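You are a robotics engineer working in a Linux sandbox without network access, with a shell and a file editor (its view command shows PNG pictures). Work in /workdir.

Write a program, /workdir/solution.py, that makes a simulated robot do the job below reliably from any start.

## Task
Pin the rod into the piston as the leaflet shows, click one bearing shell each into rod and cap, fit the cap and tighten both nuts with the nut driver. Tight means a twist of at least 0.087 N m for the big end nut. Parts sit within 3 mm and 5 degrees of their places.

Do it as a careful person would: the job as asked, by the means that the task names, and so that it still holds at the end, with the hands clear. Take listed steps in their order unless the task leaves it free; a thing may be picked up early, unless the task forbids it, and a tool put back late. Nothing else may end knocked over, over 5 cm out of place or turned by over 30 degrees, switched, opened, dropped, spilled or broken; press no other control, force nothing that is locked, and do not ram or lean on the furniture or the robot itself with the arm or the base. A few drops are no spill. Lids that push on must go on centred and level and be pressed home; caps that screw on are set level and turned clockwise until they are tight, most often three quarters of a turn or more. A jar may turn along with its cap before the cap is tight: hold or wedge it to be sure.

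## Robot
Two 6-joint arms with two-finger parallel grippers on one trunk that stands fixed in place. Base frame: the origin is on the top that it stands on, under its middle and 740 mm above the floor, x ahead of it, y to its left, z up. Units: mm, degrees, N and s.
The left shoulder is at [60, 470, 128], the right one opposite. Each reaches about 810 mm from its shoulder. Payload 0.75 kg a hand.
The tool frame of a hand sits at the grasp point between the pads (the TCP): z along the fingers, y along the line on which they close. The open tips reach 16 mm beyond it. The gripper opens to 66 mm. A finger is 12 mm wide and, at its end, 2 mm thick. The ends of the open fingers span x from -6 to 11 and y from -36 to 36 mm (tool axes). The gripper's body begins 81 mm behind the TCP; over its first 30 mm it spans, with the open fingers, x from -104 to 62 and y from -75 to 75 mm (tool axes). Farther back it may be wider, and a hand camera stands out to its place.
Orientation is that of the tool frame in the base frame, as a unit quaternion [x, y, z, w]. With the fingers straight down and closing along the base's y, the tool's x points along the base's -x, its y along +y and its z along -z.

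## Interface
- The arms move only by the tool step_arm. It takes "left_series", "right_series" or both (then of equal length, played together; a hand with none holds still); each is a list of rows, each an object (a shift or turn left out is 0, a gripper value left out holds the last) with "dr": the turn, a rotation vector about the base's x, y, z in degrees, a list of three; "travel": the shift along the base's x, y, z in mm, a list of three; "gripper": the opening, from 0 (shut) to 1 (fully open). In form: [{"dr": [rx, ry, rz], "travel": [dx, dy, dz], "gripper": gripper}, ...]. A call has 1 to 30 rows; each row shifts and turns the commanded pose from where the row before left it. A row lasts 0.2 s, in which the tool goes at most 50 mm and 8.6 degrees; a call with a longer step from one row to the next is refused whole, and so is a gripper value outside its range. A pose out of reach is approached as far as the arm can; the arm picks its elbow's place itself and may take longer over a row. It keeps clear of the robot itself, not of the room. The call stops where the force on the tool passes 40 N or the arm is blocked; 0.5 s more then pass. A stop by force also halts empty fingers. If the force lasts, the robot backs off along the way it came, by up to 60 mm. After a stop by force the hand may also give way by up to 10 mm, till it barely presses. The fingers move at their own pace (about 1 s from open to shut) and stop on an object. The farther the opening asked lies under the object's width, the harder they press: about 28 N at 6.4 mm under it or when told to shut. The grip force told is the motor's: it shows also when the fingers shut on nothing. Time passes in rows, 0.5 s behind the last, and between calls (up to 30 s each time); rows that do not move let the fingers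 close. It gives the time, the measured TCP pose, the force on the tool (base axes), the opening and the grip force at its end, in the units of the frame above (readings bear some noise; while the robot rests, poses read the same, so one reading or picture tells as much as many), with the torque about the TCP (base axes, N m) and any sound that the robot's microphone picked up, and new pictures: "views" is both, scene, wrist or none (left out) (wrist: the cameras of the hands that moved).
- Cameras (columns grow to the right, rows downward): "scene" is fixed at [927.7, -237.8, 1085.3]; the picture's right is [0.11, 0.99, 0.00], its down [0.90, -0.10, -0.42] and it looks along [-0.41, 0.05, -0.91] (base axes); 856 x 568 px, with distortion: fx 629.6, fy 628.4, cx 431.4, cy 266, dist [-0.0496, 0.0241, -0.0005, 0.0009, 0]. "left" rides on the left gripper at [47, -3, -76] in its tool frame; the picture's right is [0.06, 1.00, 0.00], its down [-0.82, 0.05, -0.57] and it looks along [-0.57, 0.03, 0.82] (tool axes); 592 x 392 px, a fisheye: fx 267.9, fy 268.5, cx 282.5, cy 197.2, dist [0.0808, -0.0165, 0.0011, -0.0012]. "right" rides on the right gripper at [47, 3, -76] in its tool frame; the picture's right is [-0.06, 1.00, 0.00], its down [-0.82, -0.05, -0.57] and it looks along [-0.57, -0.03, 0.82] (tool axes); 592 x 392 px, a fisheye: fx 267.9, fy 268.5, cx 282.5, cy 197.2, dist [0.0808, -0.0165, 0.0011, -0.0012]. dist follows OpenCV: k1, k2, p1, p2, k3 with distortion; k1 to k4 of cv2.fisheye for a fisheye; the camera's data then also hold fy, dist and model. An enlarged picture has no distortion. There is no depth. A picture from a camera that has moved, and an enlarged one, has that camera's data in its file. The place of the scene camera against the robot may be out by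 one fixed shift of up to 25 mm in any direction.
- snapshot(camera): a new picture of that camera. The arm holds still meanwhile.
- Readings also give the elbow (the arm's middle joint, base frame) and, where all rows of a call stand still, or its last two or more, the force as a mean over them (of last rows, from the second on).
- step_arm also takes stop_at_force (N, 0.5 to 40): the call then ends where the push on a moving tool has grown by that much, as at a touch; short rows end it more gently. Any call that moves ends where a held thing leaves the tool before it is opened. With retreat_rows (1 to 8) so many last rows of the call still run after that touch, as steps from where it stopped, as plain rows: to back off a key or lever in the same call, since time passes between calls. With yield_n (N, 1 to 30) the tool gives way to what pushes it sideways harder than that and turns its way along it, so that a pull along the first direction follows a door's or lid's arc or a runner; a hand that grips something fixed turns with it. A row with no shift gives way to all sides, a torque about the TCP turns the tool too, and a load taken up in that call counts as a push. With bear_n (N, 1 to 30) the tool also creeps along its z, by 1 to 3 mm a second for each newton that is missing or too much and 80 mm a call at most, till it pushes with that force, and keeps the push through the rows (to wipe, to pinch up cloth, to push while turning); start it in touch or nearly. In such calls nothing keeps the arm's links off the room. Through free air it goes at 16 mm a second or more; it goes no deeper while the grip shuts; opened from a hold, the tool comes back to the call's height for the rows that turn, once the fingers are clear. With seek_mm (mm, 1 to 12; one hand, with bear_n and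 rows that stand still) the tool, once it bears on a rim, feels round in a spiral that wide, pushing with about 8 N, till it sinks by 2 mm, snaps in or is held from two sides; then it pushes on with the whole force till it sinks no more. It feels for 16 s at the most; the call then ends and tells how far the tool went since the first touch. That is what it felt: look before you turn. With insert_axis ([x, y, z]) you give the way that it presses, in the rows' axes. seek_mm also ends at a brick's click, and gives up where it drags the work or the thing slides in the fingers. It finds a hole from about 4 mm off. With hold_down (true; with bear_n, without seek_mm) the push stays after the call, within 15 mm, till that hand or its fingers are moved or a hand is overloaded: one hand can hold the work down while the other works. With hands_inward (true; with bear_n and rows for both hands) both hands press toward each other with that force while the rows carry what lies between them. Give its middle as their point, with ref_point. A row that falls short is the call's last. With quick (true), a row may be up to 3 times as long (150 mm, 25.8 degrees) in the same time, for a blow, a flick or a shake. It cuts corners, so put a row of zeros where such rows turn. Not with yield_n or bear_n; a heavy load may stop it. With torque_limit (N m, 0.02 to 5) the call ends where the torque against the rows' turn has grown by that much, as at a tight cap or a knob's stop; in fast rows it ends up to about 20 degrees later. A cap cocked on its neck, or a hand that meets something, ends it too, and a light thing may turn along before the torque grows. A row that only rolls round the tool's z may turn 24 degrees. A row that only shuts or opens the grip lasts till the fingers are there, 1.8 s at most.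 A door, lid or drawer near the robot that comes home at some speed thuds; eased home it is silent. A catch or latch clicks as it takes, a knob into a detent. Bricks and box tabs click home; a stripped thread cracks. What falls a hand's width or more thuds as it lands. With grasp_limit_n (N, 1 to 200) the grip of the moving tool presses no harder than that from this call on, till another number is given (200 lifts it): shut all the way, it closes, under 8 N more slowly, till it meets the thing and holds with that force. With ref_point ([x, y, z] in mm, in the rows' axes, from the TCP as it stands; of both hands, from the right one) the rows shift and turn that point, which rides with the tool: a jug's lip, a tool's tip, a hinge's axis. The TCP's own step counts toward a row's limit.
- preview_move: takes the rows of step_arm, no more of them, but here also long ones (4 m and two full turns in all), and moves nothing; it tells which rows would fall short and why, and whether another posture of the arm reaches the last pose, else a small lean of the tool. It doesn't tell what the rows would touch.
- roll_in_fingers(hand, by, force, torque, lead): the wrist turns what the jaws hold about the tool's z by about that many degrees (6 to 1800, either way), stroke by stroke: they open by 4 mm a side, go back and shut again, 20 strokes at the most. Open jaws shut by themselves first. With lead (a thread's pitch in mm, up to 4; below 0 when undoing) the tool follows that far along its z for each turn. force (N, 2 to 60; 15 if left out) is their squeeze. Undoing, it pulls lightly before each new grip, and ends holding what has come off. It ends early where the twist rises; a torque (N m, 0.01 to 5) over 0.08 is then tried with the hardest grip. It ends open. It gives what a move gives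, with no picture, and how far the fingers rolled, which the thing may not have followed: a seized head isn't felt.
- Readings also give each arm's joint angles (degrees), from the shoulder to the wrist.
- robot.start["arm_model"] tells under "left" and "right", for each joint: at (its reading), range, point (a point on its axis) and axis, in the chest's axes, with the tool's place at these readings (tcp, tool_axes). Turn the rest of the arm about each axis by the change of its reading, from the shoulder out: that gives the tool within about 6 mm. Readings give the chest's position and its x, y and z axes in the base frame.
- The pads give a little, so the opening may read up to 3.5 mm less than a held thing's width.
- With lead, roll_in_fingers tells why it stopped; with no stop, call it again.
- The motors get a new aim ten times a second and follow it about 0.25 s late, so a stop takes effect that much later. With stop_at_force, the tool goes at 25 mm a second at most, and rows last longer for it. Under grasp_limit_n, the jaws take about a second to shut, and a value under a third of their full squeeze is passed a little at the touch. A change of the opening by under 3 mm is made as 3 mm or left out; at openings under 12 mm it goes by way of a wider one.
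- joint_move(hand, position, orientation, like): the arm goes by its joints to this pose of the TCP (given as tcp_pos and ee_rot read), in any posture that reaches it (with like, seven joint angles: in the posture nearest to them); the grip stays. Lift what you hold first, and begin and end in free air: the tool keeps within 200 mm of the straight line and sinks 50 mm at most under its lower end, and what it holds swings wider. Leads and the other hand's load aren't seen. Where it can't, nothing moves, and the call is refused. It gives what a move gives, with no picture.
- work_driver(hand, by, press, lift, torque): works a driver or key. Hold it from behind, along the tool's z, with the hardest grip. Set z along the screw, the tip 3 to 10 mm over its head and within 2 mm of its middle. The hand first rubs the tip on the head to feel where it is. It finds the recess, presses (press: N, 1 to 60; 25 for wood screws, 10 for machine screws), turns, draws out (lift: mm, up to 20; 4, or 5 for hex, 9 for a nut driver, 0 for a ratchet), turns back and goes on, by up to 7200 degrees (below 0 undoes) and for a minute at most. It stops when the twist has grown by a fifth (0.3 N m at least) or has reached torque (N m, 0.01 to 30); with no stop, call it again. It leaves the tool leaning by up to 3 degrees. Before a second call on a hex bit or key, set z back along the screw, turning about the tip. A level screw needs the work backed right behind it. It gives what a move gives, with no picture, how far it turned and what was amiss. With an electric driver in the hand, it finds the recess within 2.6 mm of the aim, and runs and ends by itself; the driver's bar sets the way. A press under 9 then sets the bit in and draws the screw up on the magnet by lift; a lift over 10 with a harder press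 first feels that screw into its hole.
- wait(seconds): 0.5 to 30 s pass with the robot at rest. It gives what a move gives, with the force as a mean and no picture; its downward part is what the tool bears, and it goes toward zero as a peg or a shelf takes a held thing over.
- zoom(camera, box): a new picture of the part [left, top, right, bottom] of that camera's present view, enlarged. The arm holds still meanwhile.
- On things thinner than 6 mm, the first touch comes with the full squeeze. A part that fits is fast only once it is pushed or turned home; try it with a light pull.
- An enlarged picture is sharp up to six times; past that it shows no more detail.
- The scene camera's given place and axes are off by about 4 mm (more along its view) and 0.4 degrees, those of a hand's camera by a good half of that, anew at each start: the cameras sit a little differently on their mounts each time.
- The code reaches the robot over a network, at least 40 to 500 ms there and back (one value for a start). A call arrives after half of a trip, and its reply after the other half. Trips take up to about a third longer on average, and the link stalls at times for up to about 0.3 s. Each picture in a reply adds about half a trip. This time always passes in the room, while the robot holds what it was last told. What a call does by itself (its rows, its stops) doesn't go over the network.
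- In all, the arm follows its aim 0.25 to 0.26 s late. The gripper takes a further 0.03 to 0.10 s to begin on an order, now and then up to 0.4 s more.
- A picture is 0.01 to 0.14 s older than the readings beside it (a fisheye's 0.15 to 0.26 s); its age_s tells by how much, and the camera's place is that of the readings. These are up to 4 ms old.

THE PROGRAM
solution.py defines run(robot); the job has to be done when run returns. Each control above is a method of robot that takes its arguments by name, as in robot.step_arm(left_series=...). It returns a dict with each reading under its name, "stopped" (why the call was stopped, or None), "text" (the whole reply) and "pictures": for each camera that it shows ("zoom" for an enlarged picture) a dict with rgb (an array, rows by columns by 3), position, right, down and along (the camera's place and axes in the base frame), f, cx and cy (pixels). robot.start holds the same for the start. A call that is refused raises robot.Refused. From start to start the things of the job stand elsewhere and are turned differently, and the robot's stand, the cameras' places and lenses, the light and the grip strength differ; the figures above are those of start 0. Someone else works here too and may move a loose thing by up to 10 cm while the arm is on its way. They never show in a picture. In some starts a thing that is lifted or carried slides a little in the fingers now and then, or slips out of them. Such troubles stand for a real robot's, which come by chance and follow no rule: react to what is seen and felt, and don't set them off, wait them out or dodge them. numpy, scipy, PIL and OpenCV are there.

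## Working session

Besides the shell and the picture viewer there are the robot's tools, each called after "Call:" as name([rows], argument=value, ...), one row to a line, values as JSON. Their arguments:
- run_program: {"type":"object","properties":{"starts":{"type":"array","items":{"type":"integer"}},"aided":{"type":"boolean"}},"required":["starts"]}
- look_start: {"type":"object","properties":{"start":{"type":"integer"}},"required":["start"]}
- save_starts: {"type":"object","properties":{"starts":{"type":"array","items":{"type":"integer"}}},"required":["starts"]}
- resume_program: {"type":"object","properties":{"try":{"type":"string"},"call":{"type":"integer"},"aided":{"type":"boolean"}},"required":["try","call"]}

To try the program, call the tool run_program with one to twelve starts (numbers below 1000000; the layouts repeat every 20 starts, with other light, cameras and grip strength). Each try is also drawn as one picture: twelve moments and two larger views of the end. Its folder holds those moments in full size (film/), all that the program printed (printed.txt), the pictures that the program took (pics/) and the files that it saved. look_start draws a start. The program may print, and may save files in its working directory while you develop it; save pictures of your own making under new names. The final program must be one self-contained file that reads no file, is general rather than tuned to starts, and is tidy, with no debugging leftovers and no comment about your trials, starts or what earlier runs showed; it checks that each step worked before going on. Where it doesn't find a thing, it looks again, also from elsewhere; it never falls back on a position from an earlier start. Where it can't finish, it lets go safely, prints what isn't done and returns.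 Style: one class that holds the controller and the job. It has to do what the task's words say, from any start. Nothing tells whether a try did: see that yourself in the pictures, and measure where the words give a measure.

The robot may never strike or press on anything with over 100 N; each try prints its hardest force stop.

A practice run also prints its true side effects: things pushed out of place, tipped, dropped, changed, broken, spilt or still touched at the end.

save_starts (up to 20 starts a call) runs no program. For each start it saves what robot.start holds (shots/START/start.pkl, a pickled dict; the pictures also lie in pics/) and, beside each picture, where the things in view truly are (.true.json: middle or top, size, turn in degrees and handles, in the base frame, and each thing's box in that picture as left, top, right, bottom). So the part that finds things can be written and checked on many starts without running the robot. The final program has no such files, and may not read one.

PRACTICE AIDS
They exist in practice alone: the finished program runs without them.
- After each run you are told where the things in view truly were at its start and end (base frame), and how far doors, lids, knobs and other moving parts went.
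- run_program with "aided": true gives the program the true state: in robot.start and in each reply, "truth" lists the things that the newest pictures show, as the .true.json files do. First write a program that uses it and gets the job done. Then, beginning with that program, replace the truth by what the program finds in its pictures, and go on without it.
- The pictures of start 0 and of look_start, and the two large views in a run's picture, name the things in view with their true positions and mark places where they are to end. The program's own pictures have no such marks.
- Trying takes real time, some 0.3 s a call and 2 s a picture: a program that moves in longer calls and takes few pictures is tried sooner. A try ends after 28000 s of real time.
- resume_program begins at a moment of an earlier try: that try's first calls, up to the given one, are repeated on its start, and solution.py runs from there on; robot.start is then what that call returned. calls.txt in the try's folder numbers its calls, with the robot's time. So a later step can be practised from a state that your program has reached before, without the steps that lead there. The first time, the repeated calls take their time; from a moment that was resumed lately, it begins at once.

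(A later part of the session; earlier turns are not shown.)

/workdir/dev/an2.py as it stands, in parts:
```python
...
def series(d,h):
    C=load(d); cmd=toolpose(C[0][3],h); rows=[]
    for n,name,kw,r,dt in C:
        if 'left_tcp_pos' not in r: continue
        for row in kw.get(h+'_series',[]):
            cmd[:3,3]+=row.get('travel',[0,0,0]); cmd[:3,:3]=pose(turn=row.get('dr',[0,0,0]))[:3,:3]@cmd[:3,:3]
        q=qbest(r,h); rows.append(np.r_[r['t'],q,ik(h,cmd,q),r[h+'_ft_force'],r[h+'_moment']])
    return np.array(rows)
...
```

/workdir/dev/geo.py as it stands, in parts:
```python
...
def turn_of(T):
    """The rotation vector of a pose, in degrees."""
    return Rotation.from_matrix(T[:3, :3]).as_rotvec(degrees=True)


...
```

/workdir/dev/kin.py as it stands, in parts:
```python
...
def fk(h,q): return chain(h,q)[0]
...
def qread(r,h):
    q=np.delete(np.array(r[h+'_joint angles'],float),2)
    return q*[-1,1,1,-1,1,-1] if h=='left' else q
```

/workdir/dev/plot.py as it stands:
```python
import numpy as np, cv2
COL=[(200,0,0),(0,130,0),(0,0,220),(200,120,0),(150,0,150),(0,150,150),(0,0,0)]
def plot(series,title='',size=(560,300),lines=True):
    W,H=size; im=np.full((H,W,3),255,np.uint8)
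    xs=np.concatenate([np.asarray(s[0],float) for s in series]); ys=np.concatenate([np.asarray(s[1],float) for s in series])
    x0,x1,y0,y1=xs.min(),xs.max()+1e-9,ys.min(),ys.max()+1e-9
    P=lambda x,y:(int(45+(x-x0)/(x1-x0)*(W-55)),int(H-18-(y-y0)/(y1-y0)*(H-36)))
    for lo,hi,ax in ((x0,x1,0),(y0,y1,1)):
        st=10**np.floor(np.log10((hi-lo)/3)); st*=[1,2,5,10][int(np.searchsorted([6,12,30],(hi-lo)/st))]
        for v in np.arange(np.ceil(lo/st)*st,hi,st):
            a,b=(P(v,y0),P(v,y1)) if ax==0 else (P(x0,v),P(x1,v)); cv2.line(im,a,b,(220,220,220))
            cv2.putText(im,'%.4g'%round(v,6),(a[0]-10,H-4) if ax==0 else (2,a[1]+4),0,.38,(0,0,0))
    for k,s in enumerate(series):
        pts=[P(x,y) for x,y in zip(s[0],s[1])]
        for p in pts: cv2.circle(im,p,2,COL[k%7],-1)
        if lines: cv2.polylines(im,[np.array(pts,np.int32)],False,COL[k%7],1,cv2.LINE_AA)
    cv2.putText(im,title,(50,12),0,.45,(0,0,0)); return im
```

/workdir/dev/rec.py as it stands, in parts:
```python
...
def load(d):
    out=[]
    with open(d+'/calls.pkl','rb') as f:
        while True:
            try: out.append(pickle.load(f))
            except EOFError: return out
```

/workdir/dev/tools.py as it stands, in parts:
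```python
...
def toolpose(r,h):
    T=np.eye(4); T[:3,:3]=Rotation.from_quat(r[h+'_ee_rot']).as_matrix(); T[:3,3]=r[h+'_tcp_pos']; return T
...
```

View /workdir/pics/m.png

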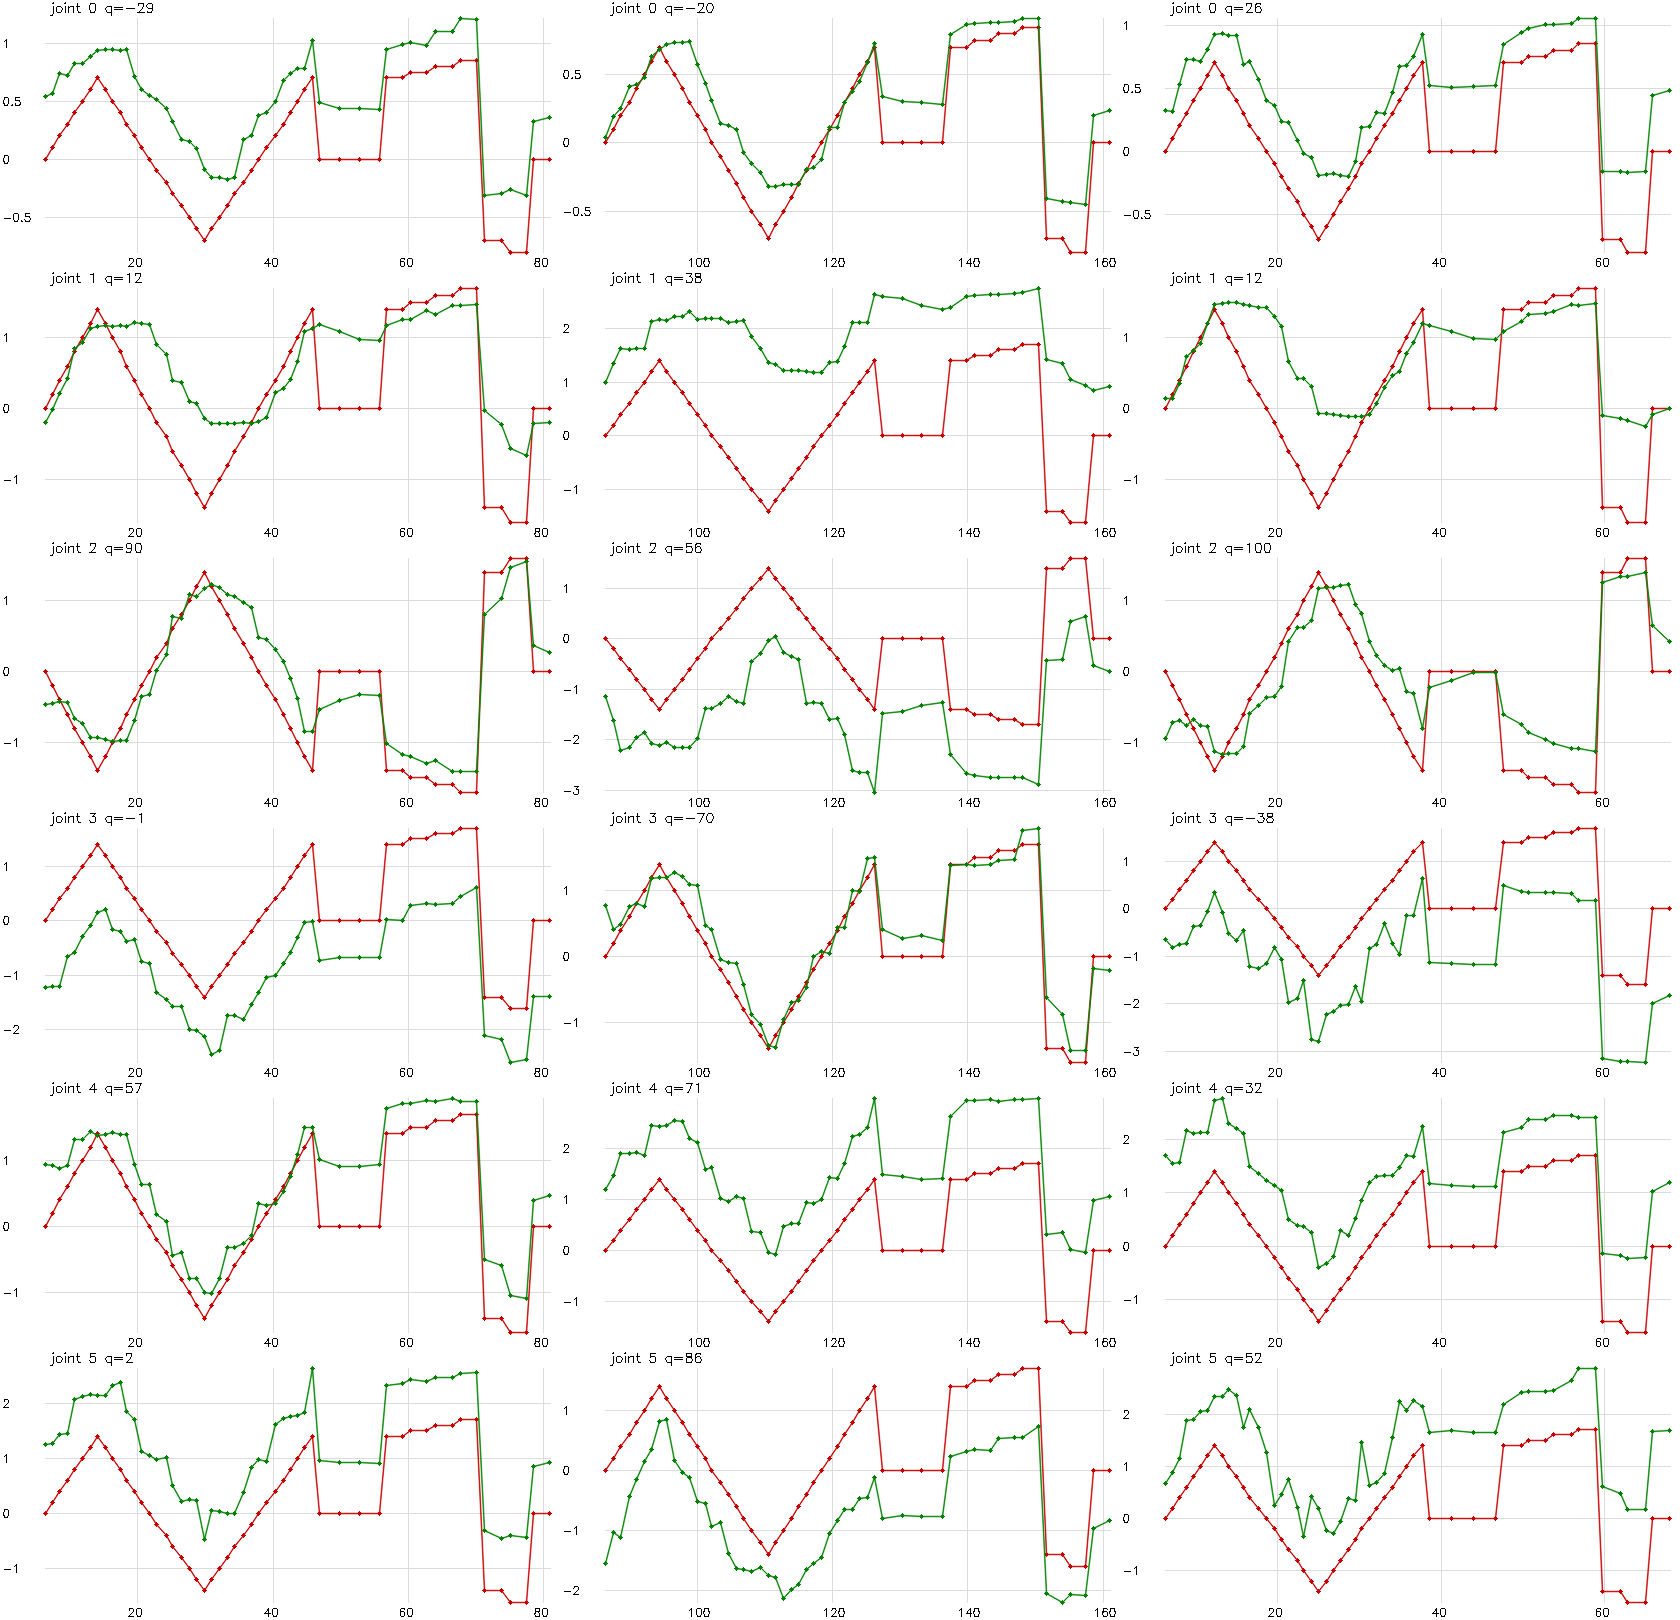

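```bash
cd /workdir/dev; cat > an3.py <<'E'
from an2 import *
np.set_printoptions(precision=2,suppress=True,linewidth=200)
C=load('/workdir/runs/006_start1'); h='right'
A=series('/workdir/runs/006_start1',h)
for i in range(2,36):
    r=C[i][3]; T=toolpose(r,h); Tc=fk(h,A[i,7:13]); Tq=fk(h,qread(r,h))
    print(i,qread(r,h),'read-cmd',T[:3,3]-Tc[:3,3],turn_of(T@inv(Tc)),'read-fk',T[:3,3]-Tq[:3,3],turn_of(T@inv(Tq)),r[h+'_moment'])
E
python3 an3.py
```

```text
2 [ 25.7  12.2 100.1 -37.8  31.8  52.4] read-cmd [ 0.8 -0.8  3.4] [-0.63 -0.03 -0.88] read-fk [-0.3  -0.38  0.06] [ 0.07 -0.09 -0.07] [-0.06, 0.16, -0.14]
3 [ 25.7  12.2 100.3 -38.   31.6  52.6] read-cmd [ 0.31 -1.96  3.22] [-0.83 -0.12 -0.65] read-fk [-0.4  -0.52 -0.13] [ 0.07  0.04 -0.12] [-0.06, -0.04, 0.04]
4 [ 25.9  12.4 100.3 -37.9  31.6  52.9] read-cmd [-0.37 -1.23  1.85] [-0.91 -0.07 -0.37] read-fk [-0.38 -0.72 -0.5 ] [-0.03  0.08 -0.03] [0.07, -0.14, 0.16]
5 [ 26.1  12.8 100.3 -37.9  32.2  53.6] read-cmd [-1.94 -1.9  -0.92] [-1.06  0.35 -0.86] read-fk [-0.48 -0.56  0.32] [ 0.05 -0.01 -0.11] [0.15, -0.12, 0.06]
6 [ 26.1  12.9 100.3 -37.5  32.2  53.7] read-cmd [-2.3  -2.37 -1.79] [-1.    0.4  -0.64] read-fk [-0.39 -0.52 -0.14] [-0.05 -0.01  0.09] [-0.04, -0.04, 0.05]
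7 [ 26.1  13.  100.3 -37.5  32.2  53.8] read-cmd [-2.26 -3.35 -1.15] [-1.1   0.2  -0.62] read-fk [-0.31 -0.53  0.47] [ 0.01 -0.1  -0.05] [0.01, 0.03, -0.07]
8 [ 26.2  13.3 100.3 -37.2  32.2  53.8] read-cmd [-2.71 -3.13 -3.01] [-1.14  0.36 -0.45] read-fk [-0.16 -0.57  0.72] [ 0.05 -0.13 -0.09] [0.03, -0.16, 0.14]
9 [ 26.3  13.5  99.9 -36.8  32.8  54.1] read-cmd [-2.85 -3.52 -3.37] [-1.11  0.63 -0.74] read-fk [-0.28 -0.48 -0.26] [-0.01 -0.01 -0.02] [0.04, -0.12, 0.14]
10 [ 26.3  13.6  99.9 -37.2  32.8  54.1] read-cmd [-2.31 -2.93 -3.81] [-1.33  0.73 -0.89] read-fk [-0.23 -0.43  0.74] [-0.05 -0.03 -0.09] [-0.04, 0.14, -0.14]
11 [ 26.3  13.6  99.9 -37.7  32.4  54.2] read-cmd [-0.96 -1.35 -3.85] [-1.06  0.42 -0.73] read-fk [-0.09 -0.37  0.56] [ 0.14 -0.1  -0.03] [-0.03, 0.13, -0.14]
12 [ 26.3  13.6  99.9 -37.8  32.3  54.1] read-cmd [-0.6  -0.27 -4.49] [-1.06  0.51 -0.79] read-fk [-0.06 -0.44  0.62] [ 0.05 -0.1  -0.03] [-0.14, 0.07, -0.04]
13 [ 26.1  13.5 100.  -37.6  32.2  53.5] read-cmd [-0.24 -0.8  -6.02] [-1.16  0.82 -0.9 ] read-fk [ 0.13 -0.48 -0.14] [-0.06 -0.03 -0.11] [-0.06, 0.12, -0.09]
14 [ 26.1  13.5 100.4 -38.4  31.6  53.8] read-cmd [-0.67  0.27 -8.45] [-1.14  0.66 -0.71] read-fk [-0.48 -0.36 -0.54] [ 0.05 -0.05 -0.13] [-0.1, 0.16, -0.14]
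15 [ 25.9  13.5 100.6 -38.4  31.5  53.5] read-cmd [-0.29  0.04 -9.58] [-1.19  0.86 -0.67] read-fk [-0.1   0.31  0.5 ] [ 0.06 -0.18  0.07] [-0.12, 0.1, -0.08]
16 [ 25.8  13.5 100.7 -38.3  31.3  53. ] read-cmd [ -0.1  -0.4 -11.2] [-1.18  1.21 -0.74] read-fk [-0.09 -0.68  0.32] [ 0.06 -0.05 -0.09] [-0.15, 0.09, -0.06]
17 [ 25.7  13.3 100.7 -38.   31.2  52. ] read-cmd [ -0.31   0.96 -11.02] [-1.36  1.4  -0.38] read-fk [-0.49  0.   -0.24] [-0.    0.06 -0.05] [-0.04, 0.16, -0.11]
18 [ 25.6  13.2 100.8 -38.2  31.1  52.2] read-cmd [ -0.01   0.32 -11.44] [-1.12  1.35 -0.72] read-fk [-0.51 -0.58 -0.31] [ 0.01 -0.05 -0.05] [-0.1, 0.12, -0.09]
19 [ 25.6  12.7 101.5 -39.1  30.6  52.5] read-cmd [ -0.7    0.57 -10.55] [-1.24  1.03 -0.47] read-fk [ 0.04 -0.27  0.16] [ 0.02 -0.08  0.01] [-0.04, 0.19, -0.15]
20 [ 25.4  12.5 101.6 -39.   30.5  52. ] read-cmd [ -0.98   0.32 -10.76] [-1.28  1.13 -0.43] read-fk [-0.53  0.11 -0.3 ] [-0.04 -0.08  0.11] [-0.18, 0.08, -0.05]
21 [ 25.3  12.5 101.6 -38.7  30.4  51.4] read-cmd [ -0.86   0.76 -11.77] [-1.13  1.58 -0.57] read-fk [-0.67 -0.12 -0.24] [ 0.03  0.11 -0.05] [-0.12, 0.14, -0.11]
22 [ 25.3  12.4 101.8 -39.9  30.4  52.2] read-cmd [  0.07   0.3  -10.87] [-1.33  1.11 -0.72] read-fk [-0.2   0.14  0.82] [ 0.09 -0.16  0.13] [0.11, -0.02, 0.06]
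23 [ 25.2  12.  102.2 -40.   29.7  51.9] read-cmd [ -0.39   0.84 -10.57] [-1.01  0.95 -0.65] read-fk [-0.45 -0.44  0.09] [ 0.12 -0.07 -0.13] [-0.16, 0.1, -0.11]
24 [ 25.2  12.  102.3 -39.4  29.8  51.5] read-cmd [ -1.13   0.3  -10.37] [-1.11  1.12 -0.37] read-fk [ 0.1  -0.17  0.83] [ 0.11 -0.1  -0.07] [0.04, -0.16, 0.15]
25 [ 25.2  11.9 102.3 -39.3  29.9  51.5] read-cmd [-1.46 -0.84 -9.57] [-1.41  1.07 -0.18] read-fk [ 0.17 -0.18  0.06] [-0.06  0.04 -0.02] [0.06, -0.01, 0.03]
26 [ 25.2  11.9 102.3 -39.2  30.4  51.7] read-cmd [-2.68 -3.28 -9.56] [-1.54  1.12 -0.42] read-fk [-0.08 -0.37 -0.03] [ 0.06 -0.04 -0.02] [0.06, -0.09, 0.15]
27 [ 25.2  11.9 102.3 -39.2  30.3  52.1] read-cmd [-2.8  -4.03 -8.45] [-1.35  0.82 -0.52] read-fk [-0.23 -0.45  0.03] [ 0.11 -0.09 -0.13] [-0.13, 0.16, -0.11]
28 [ 25.3  11.9 102.  -38.8  30.6  52.1] read-cmd [-3.01 -3.78 -6.44] [-1.35  0.73 -0.45] read-fk [-0.44 -0.29 -0.13] [ 0.01 -0.04 -0.06] [0.06, -0.18, 0.16]
29 [ 25.6  11.9 101.9 -39.1  30.9  53.2] read-cmd [-3.51 -3.54 -4.82] [-1.18  0.53 -0.8 ] read-fk [-0.24 -0.73 -0.01] [-0.02  0.   -0.12] [0.01, 0.05, 0.0]
30 [ 25.6  11.9 101.5 -38.   31.3  52.4] read-cmd [-3.4 -3.4 -3.1] [-1.02  0.69 -0.54] read-fk [ 0.03 -0.49 -0.3 ] [ 0.05  0.03 -0.  ] [0.05, -0.12, 0.13]
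31 [ 25.6  12.2 101.3 -37.9  31.4  52.4] read-cmd [-3.09 -3.16 -2.58] [-1.17  0.5  -0.42] read-fk [-0.22  0.44  0.88] [ 0.11 -0.16 -0.01] [0.12, -0.02, 0.02]
32 [ 25.7  12.4 101.1 -37.5  31.4  52.6] read-cmd [-2.97 -3.43 -3.25] [-0.97  0.66 -0.52] read-fk [-0.2  -0.59  0.11] [ 0.03  0.04 -0.15] [0.16, -0.15, 0.08]
33 [ 25.8  12.5 101.1 -37.9  31.4  53.3] read-cmd [-2.94 -3.4  -2.72] [-1.02  0.35 -0.35] read-fk [-0.24 -0.03  0.22] [0.06 0.02 0.03] [0.2, -0.12, 0.09]
34 [ 26.   12.6 101.1 -38.1  31.6  54. ] read-cmd [-3.6  -3.07 -2.69] [-1.08  0.15 -0.43] read-fk [-0.17  0.3   0.3 ] [ 0.03 -0.1   0.05] [0.2, -0.08, 0.09]
35 [ 26.   12.8 100.8 -37.3  31.8  53.8] read-cmd [-3.76 -3.25 -2.75] [-0.78  0.31 -0.49] read-fk [-0.42  0.14  0.15] [ 0.07 -0.1   0.04] [0.07, -0.14, 0.17]
```

```bash
cd /workdir; ls -la . dev runs; wc -l dev/*.py
```

```text
.:
total 44
drwxr-xr-x  7 agent agent 4096 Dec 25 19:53 .
drwxr-xr-x 22 root  root  4096 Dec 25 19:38 ..
drwxr-xr-x  3 agent agent 4096 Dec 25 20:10 dev
-rw-r--r--  1 agent agent 1145 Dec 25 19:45 lay.py
-rw-r--r--  1 agent agent  626 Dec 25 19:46 mont.py
drwxr-xr-x  2 agent agent 4096 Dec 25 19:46 pics
drwxr-xr-x 15 agent agent 4096 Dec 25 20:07 runs
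drwxr-xr-x 22 agent agent 4096 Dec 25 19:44 shots
-rw-r--r--  1 agent agent 1574 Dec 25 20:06 solution.py
drwxr-xr-x  3 agent agent 4096 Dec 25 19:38 start0

dev:
total 100
drwxr-xr-x 3 agent agent  4096 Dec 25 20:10 .
drwxr-xr-x 7 agent agent  4096 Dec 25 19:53 ..
drwxr-xr-x 2 agent agent  4096 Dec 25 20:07 __pycache__
-rw-r--r-- 1 agent agent   949 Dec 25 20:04 an1.py
-rw-r--r-- 1 agent agent  1204 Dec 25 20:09 an2.py
-rw-r--r-- 1 agent agent   390 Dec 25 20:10 an3.py
-rw-r--r-- 1 agent agent  3287 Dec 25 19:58 ba.py
-rw-r--r-- 1 agent agent  1462 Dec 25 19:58 ba1.py
-rw-r--r-- 1 agent agent   585 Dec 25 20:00 ba2.py
-rw-r--r-- 1 agent agent   770 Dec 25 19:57 cams0.pkl
-rw-r--r-- 1 agent agent  1452 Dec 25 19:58 cams1.pkl
-rw-r--r-- 1 agent agent  1452 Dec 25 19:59 cams1b.pkl
-rw-r--r-- 1 agent agent  2992 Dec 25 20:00 fit2.pkl
-rw-r--r-- 1 agent agent 11454 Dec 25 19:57 geo.py
-rw-r--r-- 1 agent agent  1897 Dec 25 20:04 kin.py
-rw-r--r-- 1 agent agent  1153 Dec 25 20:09 plot.py
-rw-r--r-- 1 agent agent  4330 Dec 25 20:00 pmodel.py
-rw-r--r-- 1 agent agent   796 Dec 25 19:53 rec.py
-rw-r--r-- 1 agent agent  2172 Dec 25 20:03 tools.py
-rw-r--r-- 1 agent agent  2453 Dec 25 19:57 tri0.py
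-rw-r--r-- 1 agent agent  3284 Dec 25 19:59 tri1.py
-rw-r--r-- 1 agent agent  2673 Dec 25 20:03 tri2.py

runs:
total 60
drwxr-xr-x 15 agent agent 4096 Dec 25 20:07 .
drwxr-xr-x  7 agent agent 4096 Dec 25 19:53 ..
drwxr-xr-x  4 agent agent 4096 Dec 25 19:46 002_start2
drwxr-xr-x  4 agent agent 4096 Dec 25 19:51 003_start11
drwxr-xr-x  4 agent agent 4096 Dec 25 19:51 003_start13
drwxr-xr-x  4 agent agent 4096 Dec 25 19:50 003_start14
drwxr-xr-x  4 agent agent 4096 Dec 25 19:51 003_start17
drwxr-xr-x  4 agent agent 4096 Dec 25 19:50 003_start18
drwxr-xr-x  4 agent agent 4096 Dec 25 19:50 003_start6
drwxr-xr-x  4 agent agent 4096 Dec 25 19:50 003_start8
drwxr-xr-x  4 agent agent 4096 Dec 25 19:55 004_start0
drwxr-xr-x  4 agent agent 4096 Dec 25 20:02 005_start14
drwxr-xr-x  4 agent agent 4096 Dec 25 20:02 005_start8
drwxr-xr-x  4 agent agent 4096 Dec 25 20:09 006_start0
drwxr-xr-x  4 agent agent 4096 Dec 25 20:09 006_start1
   17 dev/an1.py
   23 dev/an2.py
    7 dev/an3.py
   59 dev/ba.py
   23 dev/ba1.py
   10 dev/ba2.py
  268 dev/geo.py
   35 dev/kin.py
   17 dev/plot.py
   53 dev/pmodel.py
   20 dev/rec.py
   39 dev/tools.py
   27 dev/tri0.py
   37 dev/tri1.py
   38 dev/tri2.py
  673 total
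```

```bash
cd /workdir; cat dev/geo.py; cat dev/kin.py
```

```text
from types import SimpleNamespace as Record

import cv2
import numpy as np
from scipy.spatial.transform import Rotation

X, Y, Z = np.eye(3)


# ---------------------------------------------------------------- poses

def pose(shift=(0, 0, 0), turn=(0, 0, 0)):
    """A 4 x 4 pose from a shift (mm) and a rotation vector (degrees)."""
    out = np.eye(4)
    out[:3, :3] = cv2.Rodrigues(np.radians(np.asarray(turn, float)))[0]
    out[:3, 3] = shift
    return out


def frame(origin, x, y, z):
    out = np.eye(4)
    out[:3] = np.array([x, y, z, origin], float).T
    return out


def inv(T):
    out = np.eye(4)
    out[:3, :3] = T[:3, :3].T
    out[:3, 3] = -T[:3, :3].T @ T[:3, 3]
    return out


def apply(T, points):
    return np.asarray(points, float) @ T[:3, :3].T + T[:3, 3]


def turn_of(T):
    """The rotation vector of a pose, in degrees."""
    return Rotation.from_matrix(T[:3, :3]).as_rotvec(degrees=True)


def twist_of(T):
    """The six numbers from which pose() makes T."""
    return np.r_[T[:3, 3], turn_of(T)]


def unit(v):
    v = np.asarray(v, float)
    return v / np.maximum(np.linalg.norm(v, axis=-1, keepdims=True), 1e-12)


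def norm(v):
    return float(np.linalg.norm(v))


# ---------------------------------------------------------------- shapes

def loft(rings, step=1.5, bare=(), crease=24):
    """A solid through rings of corners: its faces as triangles and points along its edges.

    Rings listed in bare give no edges; edges flatter than crease degrees count as outline only.
    """
    rings = np.array(rings, float)
    along = rings[-1].mean(0) - rings[0].mean(0)
    middle = rings[len(rings) // 2]
    if np.cross(middle, np.roll(middle, -1, 0)).sum(0) @ along < 0:
        rings = rings[:, ::-1]
    ahead = np.roll(rings, -1, 1)
    sides = unit(np.cross(ahead[1:] - rings[:-1], rings[1:] - ahead[:-1]))
    count = rings.shape[1]
    ends = [sign * unit(np.cross(rings[k], ahead[k]).sum(0)) for k, sign in ((0, -1), (-1, 1))]
    normals = np.concatenate([[np.tile(ends[0], (count, 1))], sides, [np.tile(ends[1], (count, 1))]])
    hubs = [np.tile(rings[k].mean(0), (count, 1)) for k in (0, -1)]
    triangles = np.concatenate([
        np.stack([rings[:-1], ahead[:-1], ahead[1:]], 2).reshape(-1, 3, 3),
        np.stack([rings[:-1], ahead[1:], rings[1:]], 2).reshape(-1, 3, 3),
        np.stack([hubs[0], ahead[0], rings[0]], 1), np.stack([hubs[1], rings[-1], ahead[-1]], 1)])
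    facing = np.concatenate([sides.reshape(-1, 3)] * 2 + [normals[0], normals[-1]])
    shown = [k for k in range(len(rings)) if k not in bare]
    edges = np.concatenate([
        np.stack([rings, ahead, normals[:-1], normals[1:]], 2)[shown].reshape(-1, 4, 3),
        np.stack([rings[:-1], rings[1:], sides, np.roll(sides, 1, 1)], 2).reshape(-1, 4, 3)])
    return edge_points(edges, step, crease, triangles, facing)


def edge_points(edges, step, crease, triangles=np.zeros((0, 3, 3)), facing=np.zeros((0, 3))):
    """A shape from edges given as start, end and the normals of the two faces that meet there."""
    counts = np.maximum(1, np.round(np.linalg.norm(edges[:, 1] - edges[:, 0], axis=1) / step)).astype(int)
    counts = COUNTS(counts)
    a, b, left, right = np.repeat(edges, counts, 0).transpose(1, 0, 2)
    share = np.concatenate([(np.arange(n) + 0.5) / n for n in counts])[:, None]
    return Record(points=a + (b - a) * share, tangents=unit(b - a), left=left, right=right,
                  sharp=(left * right).sum(1) < np.cos(np.radians(crease)),
                  triangles=triangles, facing=facing)


def COUNTS(c):
    return c


def lift(outline, axis, height):
    """Flat corners as points in the plane at this height along axis 0, 1 or 2."""
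    return np.insert(np.asarray(outline, float), axis, height, axis=1)


def prism(outline, axis, low, high, **options):
    return loft([lift(outline, axis, low), lift(outline, axis, high)], **options)


def rectangle(u0, u1, v0, v1):
    return np.array([(u0, v0), (u1, v0), (u1, v1), (u0, v1)], float)


def block(x0, x1, y0, y1, z0, z1, **options):
    return prism(rectangle(x0, x1, y0, y1), 2, z0, z1, **options)


def arc(radius, start=0, end=360, count=32, centre=(0, 0)):
    angles = np.radians(np.linspace(start, end, count, endpoint=abs(end - start) < 360))
    return np.c_[np.cos(angles), np.sin(angles)] * radius + centre


def lathe(profile, axis, centre=(0, 0), count=32, **options):
    """A turned solid from (radius, height) pairs."""
    return loft([lift(arc(r, count=count, centre=centre), axis, h) for r, h in profile], **options)


def marking(outline, axis, height, side, step=1.5):
    """A closed line on a face, such as the rim of a hole."""
    ring = lift(outline, axis, height)
    normal = np.tile(np.eye(3)[axis] * side, (len(ring), 1))
    shape = edge_points(np.stack([ring, np.roll(ring, -1, 0), normal, normal], 1), step, 0)
    shape.sharp[:] = True
    return shape


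def moved(T, shape):
    R = T[:3, :3].T
    return Record(points=apply(T, shape.points), tangents=shape.tangents @ R, left=shape.left @ R,
                  right=shape.right @ R, sharp=shape.sharp, triangles=apply(T, shape.triangles),
                  facing=shape.facing @ R)


def joined(shapes):
    return Record(**{key: np.concatenate([vars(s)[key] for s in shapes]) for key in vars(shapes[0])})


def trimmed(shape, keep):
    """The same solid with only some of its edge points."""
    return Record(**{key: value if key in ("triangles", "facing") else value[keep]
                     for key, value in vars(shape).items()})


# ---------------------------------------------------------------- pictures

def camera_pose(picture):
    T = frame(picture["position"], picture["right"], picture["down"], picture["along"])
    u, _, v = np.linalg.svd(T[:3, :3])
    T[:3, :3] = u @ v
    return T


def project(picture, points):
    """Pixels of points given in the camera's axes."""
    points = np.asarray(points, float).reshape(-1, 3)
    depth = np.maximum(points[:, 2:], 1e-3)
    flat = points[:, :2] / depth
    k = picture.get("dist")
    if picture.get("model") == "fisheye":
        r = np.maximum(np.linalg.norm(flat, axis=1, keepdims=True), 1e-9)
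        a = np.arctan(r)
        flat = flat / r * a * (1 + k[0] * a ** 2 + k[1] * a ** 4 + k[2] * a ** 6 + k[3] * a ** 8)
    elif k is not None:
        r2 = np.minimum((flat ** 2).sum(1, keepdims=True), 2.0)
        x, y = flat[:, :1], flat[:, 1:]
        flat = (flat * (1 + k[0] * r2 + k[1] * r2 ** 2 + k[4] * r2 ** 3)
                + np.c_[2 * k[2] * x * y + k[3] * (r2 + 2 * x * x), k[2] * (r2 + 2 * y * y) + 2 * k[3] * x * y])
    return flat * [picture["f"], picture.get("fy", picture["f"])] + [picture["cx"], picture["cy"]]


def rays(picture, pixels):
    """Unit directions, in the camera's axes, of pixels."""
    pixels = np.asarray(pixels, float).reshape(-1, 1, 2)
    K = np.array([[picture["f"], 0, picture["cx"]], [0, picture.get("fy", picture["f"]), picture["cy"]], [0, 0, 1]])
    k = np.asarray(picture.get("dist", np.zeros(5)), float)
    undo = cv2.fisheye.undistortPoints if picture.get("model") == "fisheye" else cv2.undistortPoints
    flat = undo(pixels, K, k).reshape(-1, 2)
    return unit(np.c_[flat, np.ones(len(flat))])


def hidden(points, solids, slack=0.6):
    """Which points lie behind one of the solids, all given in the camera's axes."""
    distance = np.linalg.norm(points, axis=1)
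    way = (points / distance[:, None]).astype(np.float32)
    out = np.zeros(len(points), bool)
    for triangles, facing in solids:
        offset = (triangles[:, 0] * facing).sum(1)
        front = (offset < -1e-6) & (triangles[:, :, 2].max(1) > 0)
        if not front.any():
            continue
        corners, facing, offset = triangles[front], facing[front], offset[front]
        centre = corners.reshape(-1, 3).mean(0)
        radius = np.linalg.norm(corners - centre, axis=2).max()
        near = np.nonzero(np.linalg.norm(np.cross(way, centre), axis=1) < radius)[0]
        walls = np.cross(corners, np.roll(corners, -1, 1))
        volume = (walls[:, 0] * corners[:, 2]).sum(1)
        walls = (walls * np.sign(volume)[:, None, None]).astype(np.float32)
        w = way[near]
        i, j = np.nonzero((w @ walls[:, 0].T > 0) & (w @ walls[:, 1].T > 0) & (w @ walls[:, 2].T > 0))
        reach = offset[j] / np.minimum((w[i] * facing[j]).sum(1), -1e-9)
        crossings = -np.sign(volume[j]) * (reach < distance[near[i]] - slack)
        out[near] |= np.bincount(i, crossings, len(near)) > 0.5
    return out


def visible_edges(picture, camera, bodies, spacing=4.0):
    """For each (shape, pose), the numbers of its edge points that the picture should show."""
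    height, width = picture["rgb"].shape[:2]
    back = inv(camera)
    local = [back @ T for _, T in bodies]
    solids = [(apply(L, s.triangles), s.facing @ L[:3, :3].T) for (s, _), L in zip(bodies, local)]
    out = []
    for (shape, _), L in zip(bodies, local):
        sight = unit(shape.points - inv(L)[:3, 3])
        a, b = (sight * shape.left).sum(1), (sight * shape.right).sum(1)
        index = np.nonzero((a * b < 0) | shape.sharp & (np.minimum(a, b) < 0))[0]
        points = apply(L, shape.points[index])
        pixels = project(picture, points)
        keep = ((points[:, 2] > 8) & (unit(points)[:, 2] > 0.3) & (pixels > 4).all(1)
                & (pixels < [width - 5, height - 5]).all(1)
                & (np.abs((sight[index] * shape.tangents[index]).sum(1)) < 0.97))
        index, points, pixels = index[keep], points[keep], pixels[keep]
        keep = ~hidden(points, solids)
        index, pixels = index[keep], pixels[keep]
        out.append(index[np.unique((pixels // spacing) @ [1, 4096], return_index=True)[1]])
    return out


def edge_pixels(picture, L, shape, index):
    """Pixels and picture normals of a shape's edge points, at pose L in the camera's axes."""
    pixels = project(picture, apply(L, shape.points[index]))
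    along = unit(project(picture, apply(L, shape.points[index] + 0.05 * shape.tangents[index])) - pixels)
    return pixels, np.c_[-along[:, 1], along[:, 0]]


def edge_image(picture):
    """The picture as the edge search reads it: dark tones lifted, lightly smoothed."""
    if "tones" not in picture:
        picture["tones"] = cv2.GaussianBlur(16 * np.sqrt(picture["rgb"].astype(np.float32) + 6), (0, 0), 0.7)
    return picture["tones"]


def edge_candidates(picture, pixels, normals, reach, count=4):
    """The strongest edges across each point: their offsets along the normal, and strengths."""
    offsets = np.arange(-reach - 2, reach + 3, dtype=np.float32)
    along = np.c_[normals[:, 1], -normals[:, 0]]
    profile = 0
    for side in (-2.0, -1.0, 0.0, 1.0, 2.0):
        at = ((pixels + side * along)[:, None] + offsets[None, :, None] * normals[:, None]).astype(np.float32)
        profile = profile + cv2.remap(edge_image(picture), at[..., 0], at[..., 1], cv2.INTER_LINEAR,
                                      borderMode=cv2.BORDER_REPLICATE) / 5
    slope = np.sqrt(((profile[:, 2:] - profile[:, :-2]) ** 2).mean(2)) / 2
    before, at, after = slope[:, :-2], slope[:, 1:-1], slope[:, 2:]
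    peaks = np.where((at >= before) & (at > after), at, 0)
    best = np.argsort(-peaks, 1)[:, :count]
    shift = (before - after) / np.minimum(2 * (before - 2 * at + after), -1e-6)
    return (np.take_along_axis(shift.clip(-0.5, 0.5), best, 1) + best - reach,
            np.take_along_axis(peaks, best, 1))
from geo import *
UPPER, FORE, HAND, ELBOW_OFFSET = 305.9, 300.0, 199.7, 11.31
SHOULDER={'left':np.array([60,470,128.]),'right':np.array([60,-470,128.])}
LIMITS=np.array([(-175,175),(-104,70),(2,178),(-175,175),(-105,126),(-175,175)],float)
def spin(axis,angle):
    c,s=np.cos(np.radians(angle)),np.sin(np.radians(angle))
    return np.array([[c,0,s],[0,1,0],[-s,0,c]] if axis=='y' else [[c,-s,0],[s,c,0],[0,0,1]])
def chain(h,q):
    """tool pose, joint points, joint axes"""
    R1=spin('z',q[0]); elbow=SHOULDER[h]+R1@spin('y',q[1]+ELBOW_OFFSET)@Z*UPPER
    R3=R1@spin('y',q[1]+q[2]); wrist=elbow+R3@Z*FORE
    R4=R3@spin('z',q[3]); R6=R4@spin('y',q[4])@spin('z',q[5])
    T=np.eye(4); T[:3,:3]=R6; T[:3,3]=wrist+R6[:,2]*HAND
    return T,np.array([SHOULDER[h],SHOULDER[h],elbow,wrist,wrist,wrist]),np.array([Z,R1[:,1],R1[:,1],R3[:,2],R4[:,1],R6[:,2]])
def fk(h,q): return chain(h,q)[0]
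def jac(h,q):
    """mm and degrees per degree"""
    T,P,A=chain(h,q); return np.r_[np.cross(A,T[:3,3]-P).T*np.pi/180,A.T]
def ik(h,T,near=None):
    w=T[:3,3]-HAND*T[:3,2]-SHOULDER[h]; r=norm(w)
    c=(r*r-UPPER**2-FORE**2)/(2*UPPER*FORE)
    if abs(c)>1: return None
    bend=np.arccos(c)
    upper=np.degrees(np.arctan2(np.hypot(*w[:2]),w[2])-np.arctan2(FORE*np.sin(bend),UPPER+FORE*c))
    q=[np.degrees(np.arctan2(w[1],w[0])),upper-ELBOW_OFFSET,np.degrees(bend)+ELBOW_OFFSET]
    W=(spin('z',q[0])@spin('y',q[1]+q[2])).T@T[:3,:3]
    opts=[]
    for s in (1,-1):
        o=np.r_[q,np.degrees([np.arctan2(s*W[1,2],s*W[0,2]),s*np.arccos(np.clip(W[2,2],-1,1)),np.arctan2(s*W[2,1],-s*W[2,0])])]
        if near is not None: o[[3,5]]+=360*np.round((near[[3,5]]-o[[3,5]])/360)
        opts.append(o)
    return opts[0] if near is None else min(opts,key=lambda o:np.abs(o-near).sum())
def qread(r,h):
    q=np.delete(np.array(r[h+'_joint angles'],float),2)
    return q*[-1,1,1,-1,1,-1] if h=='left' else q
```

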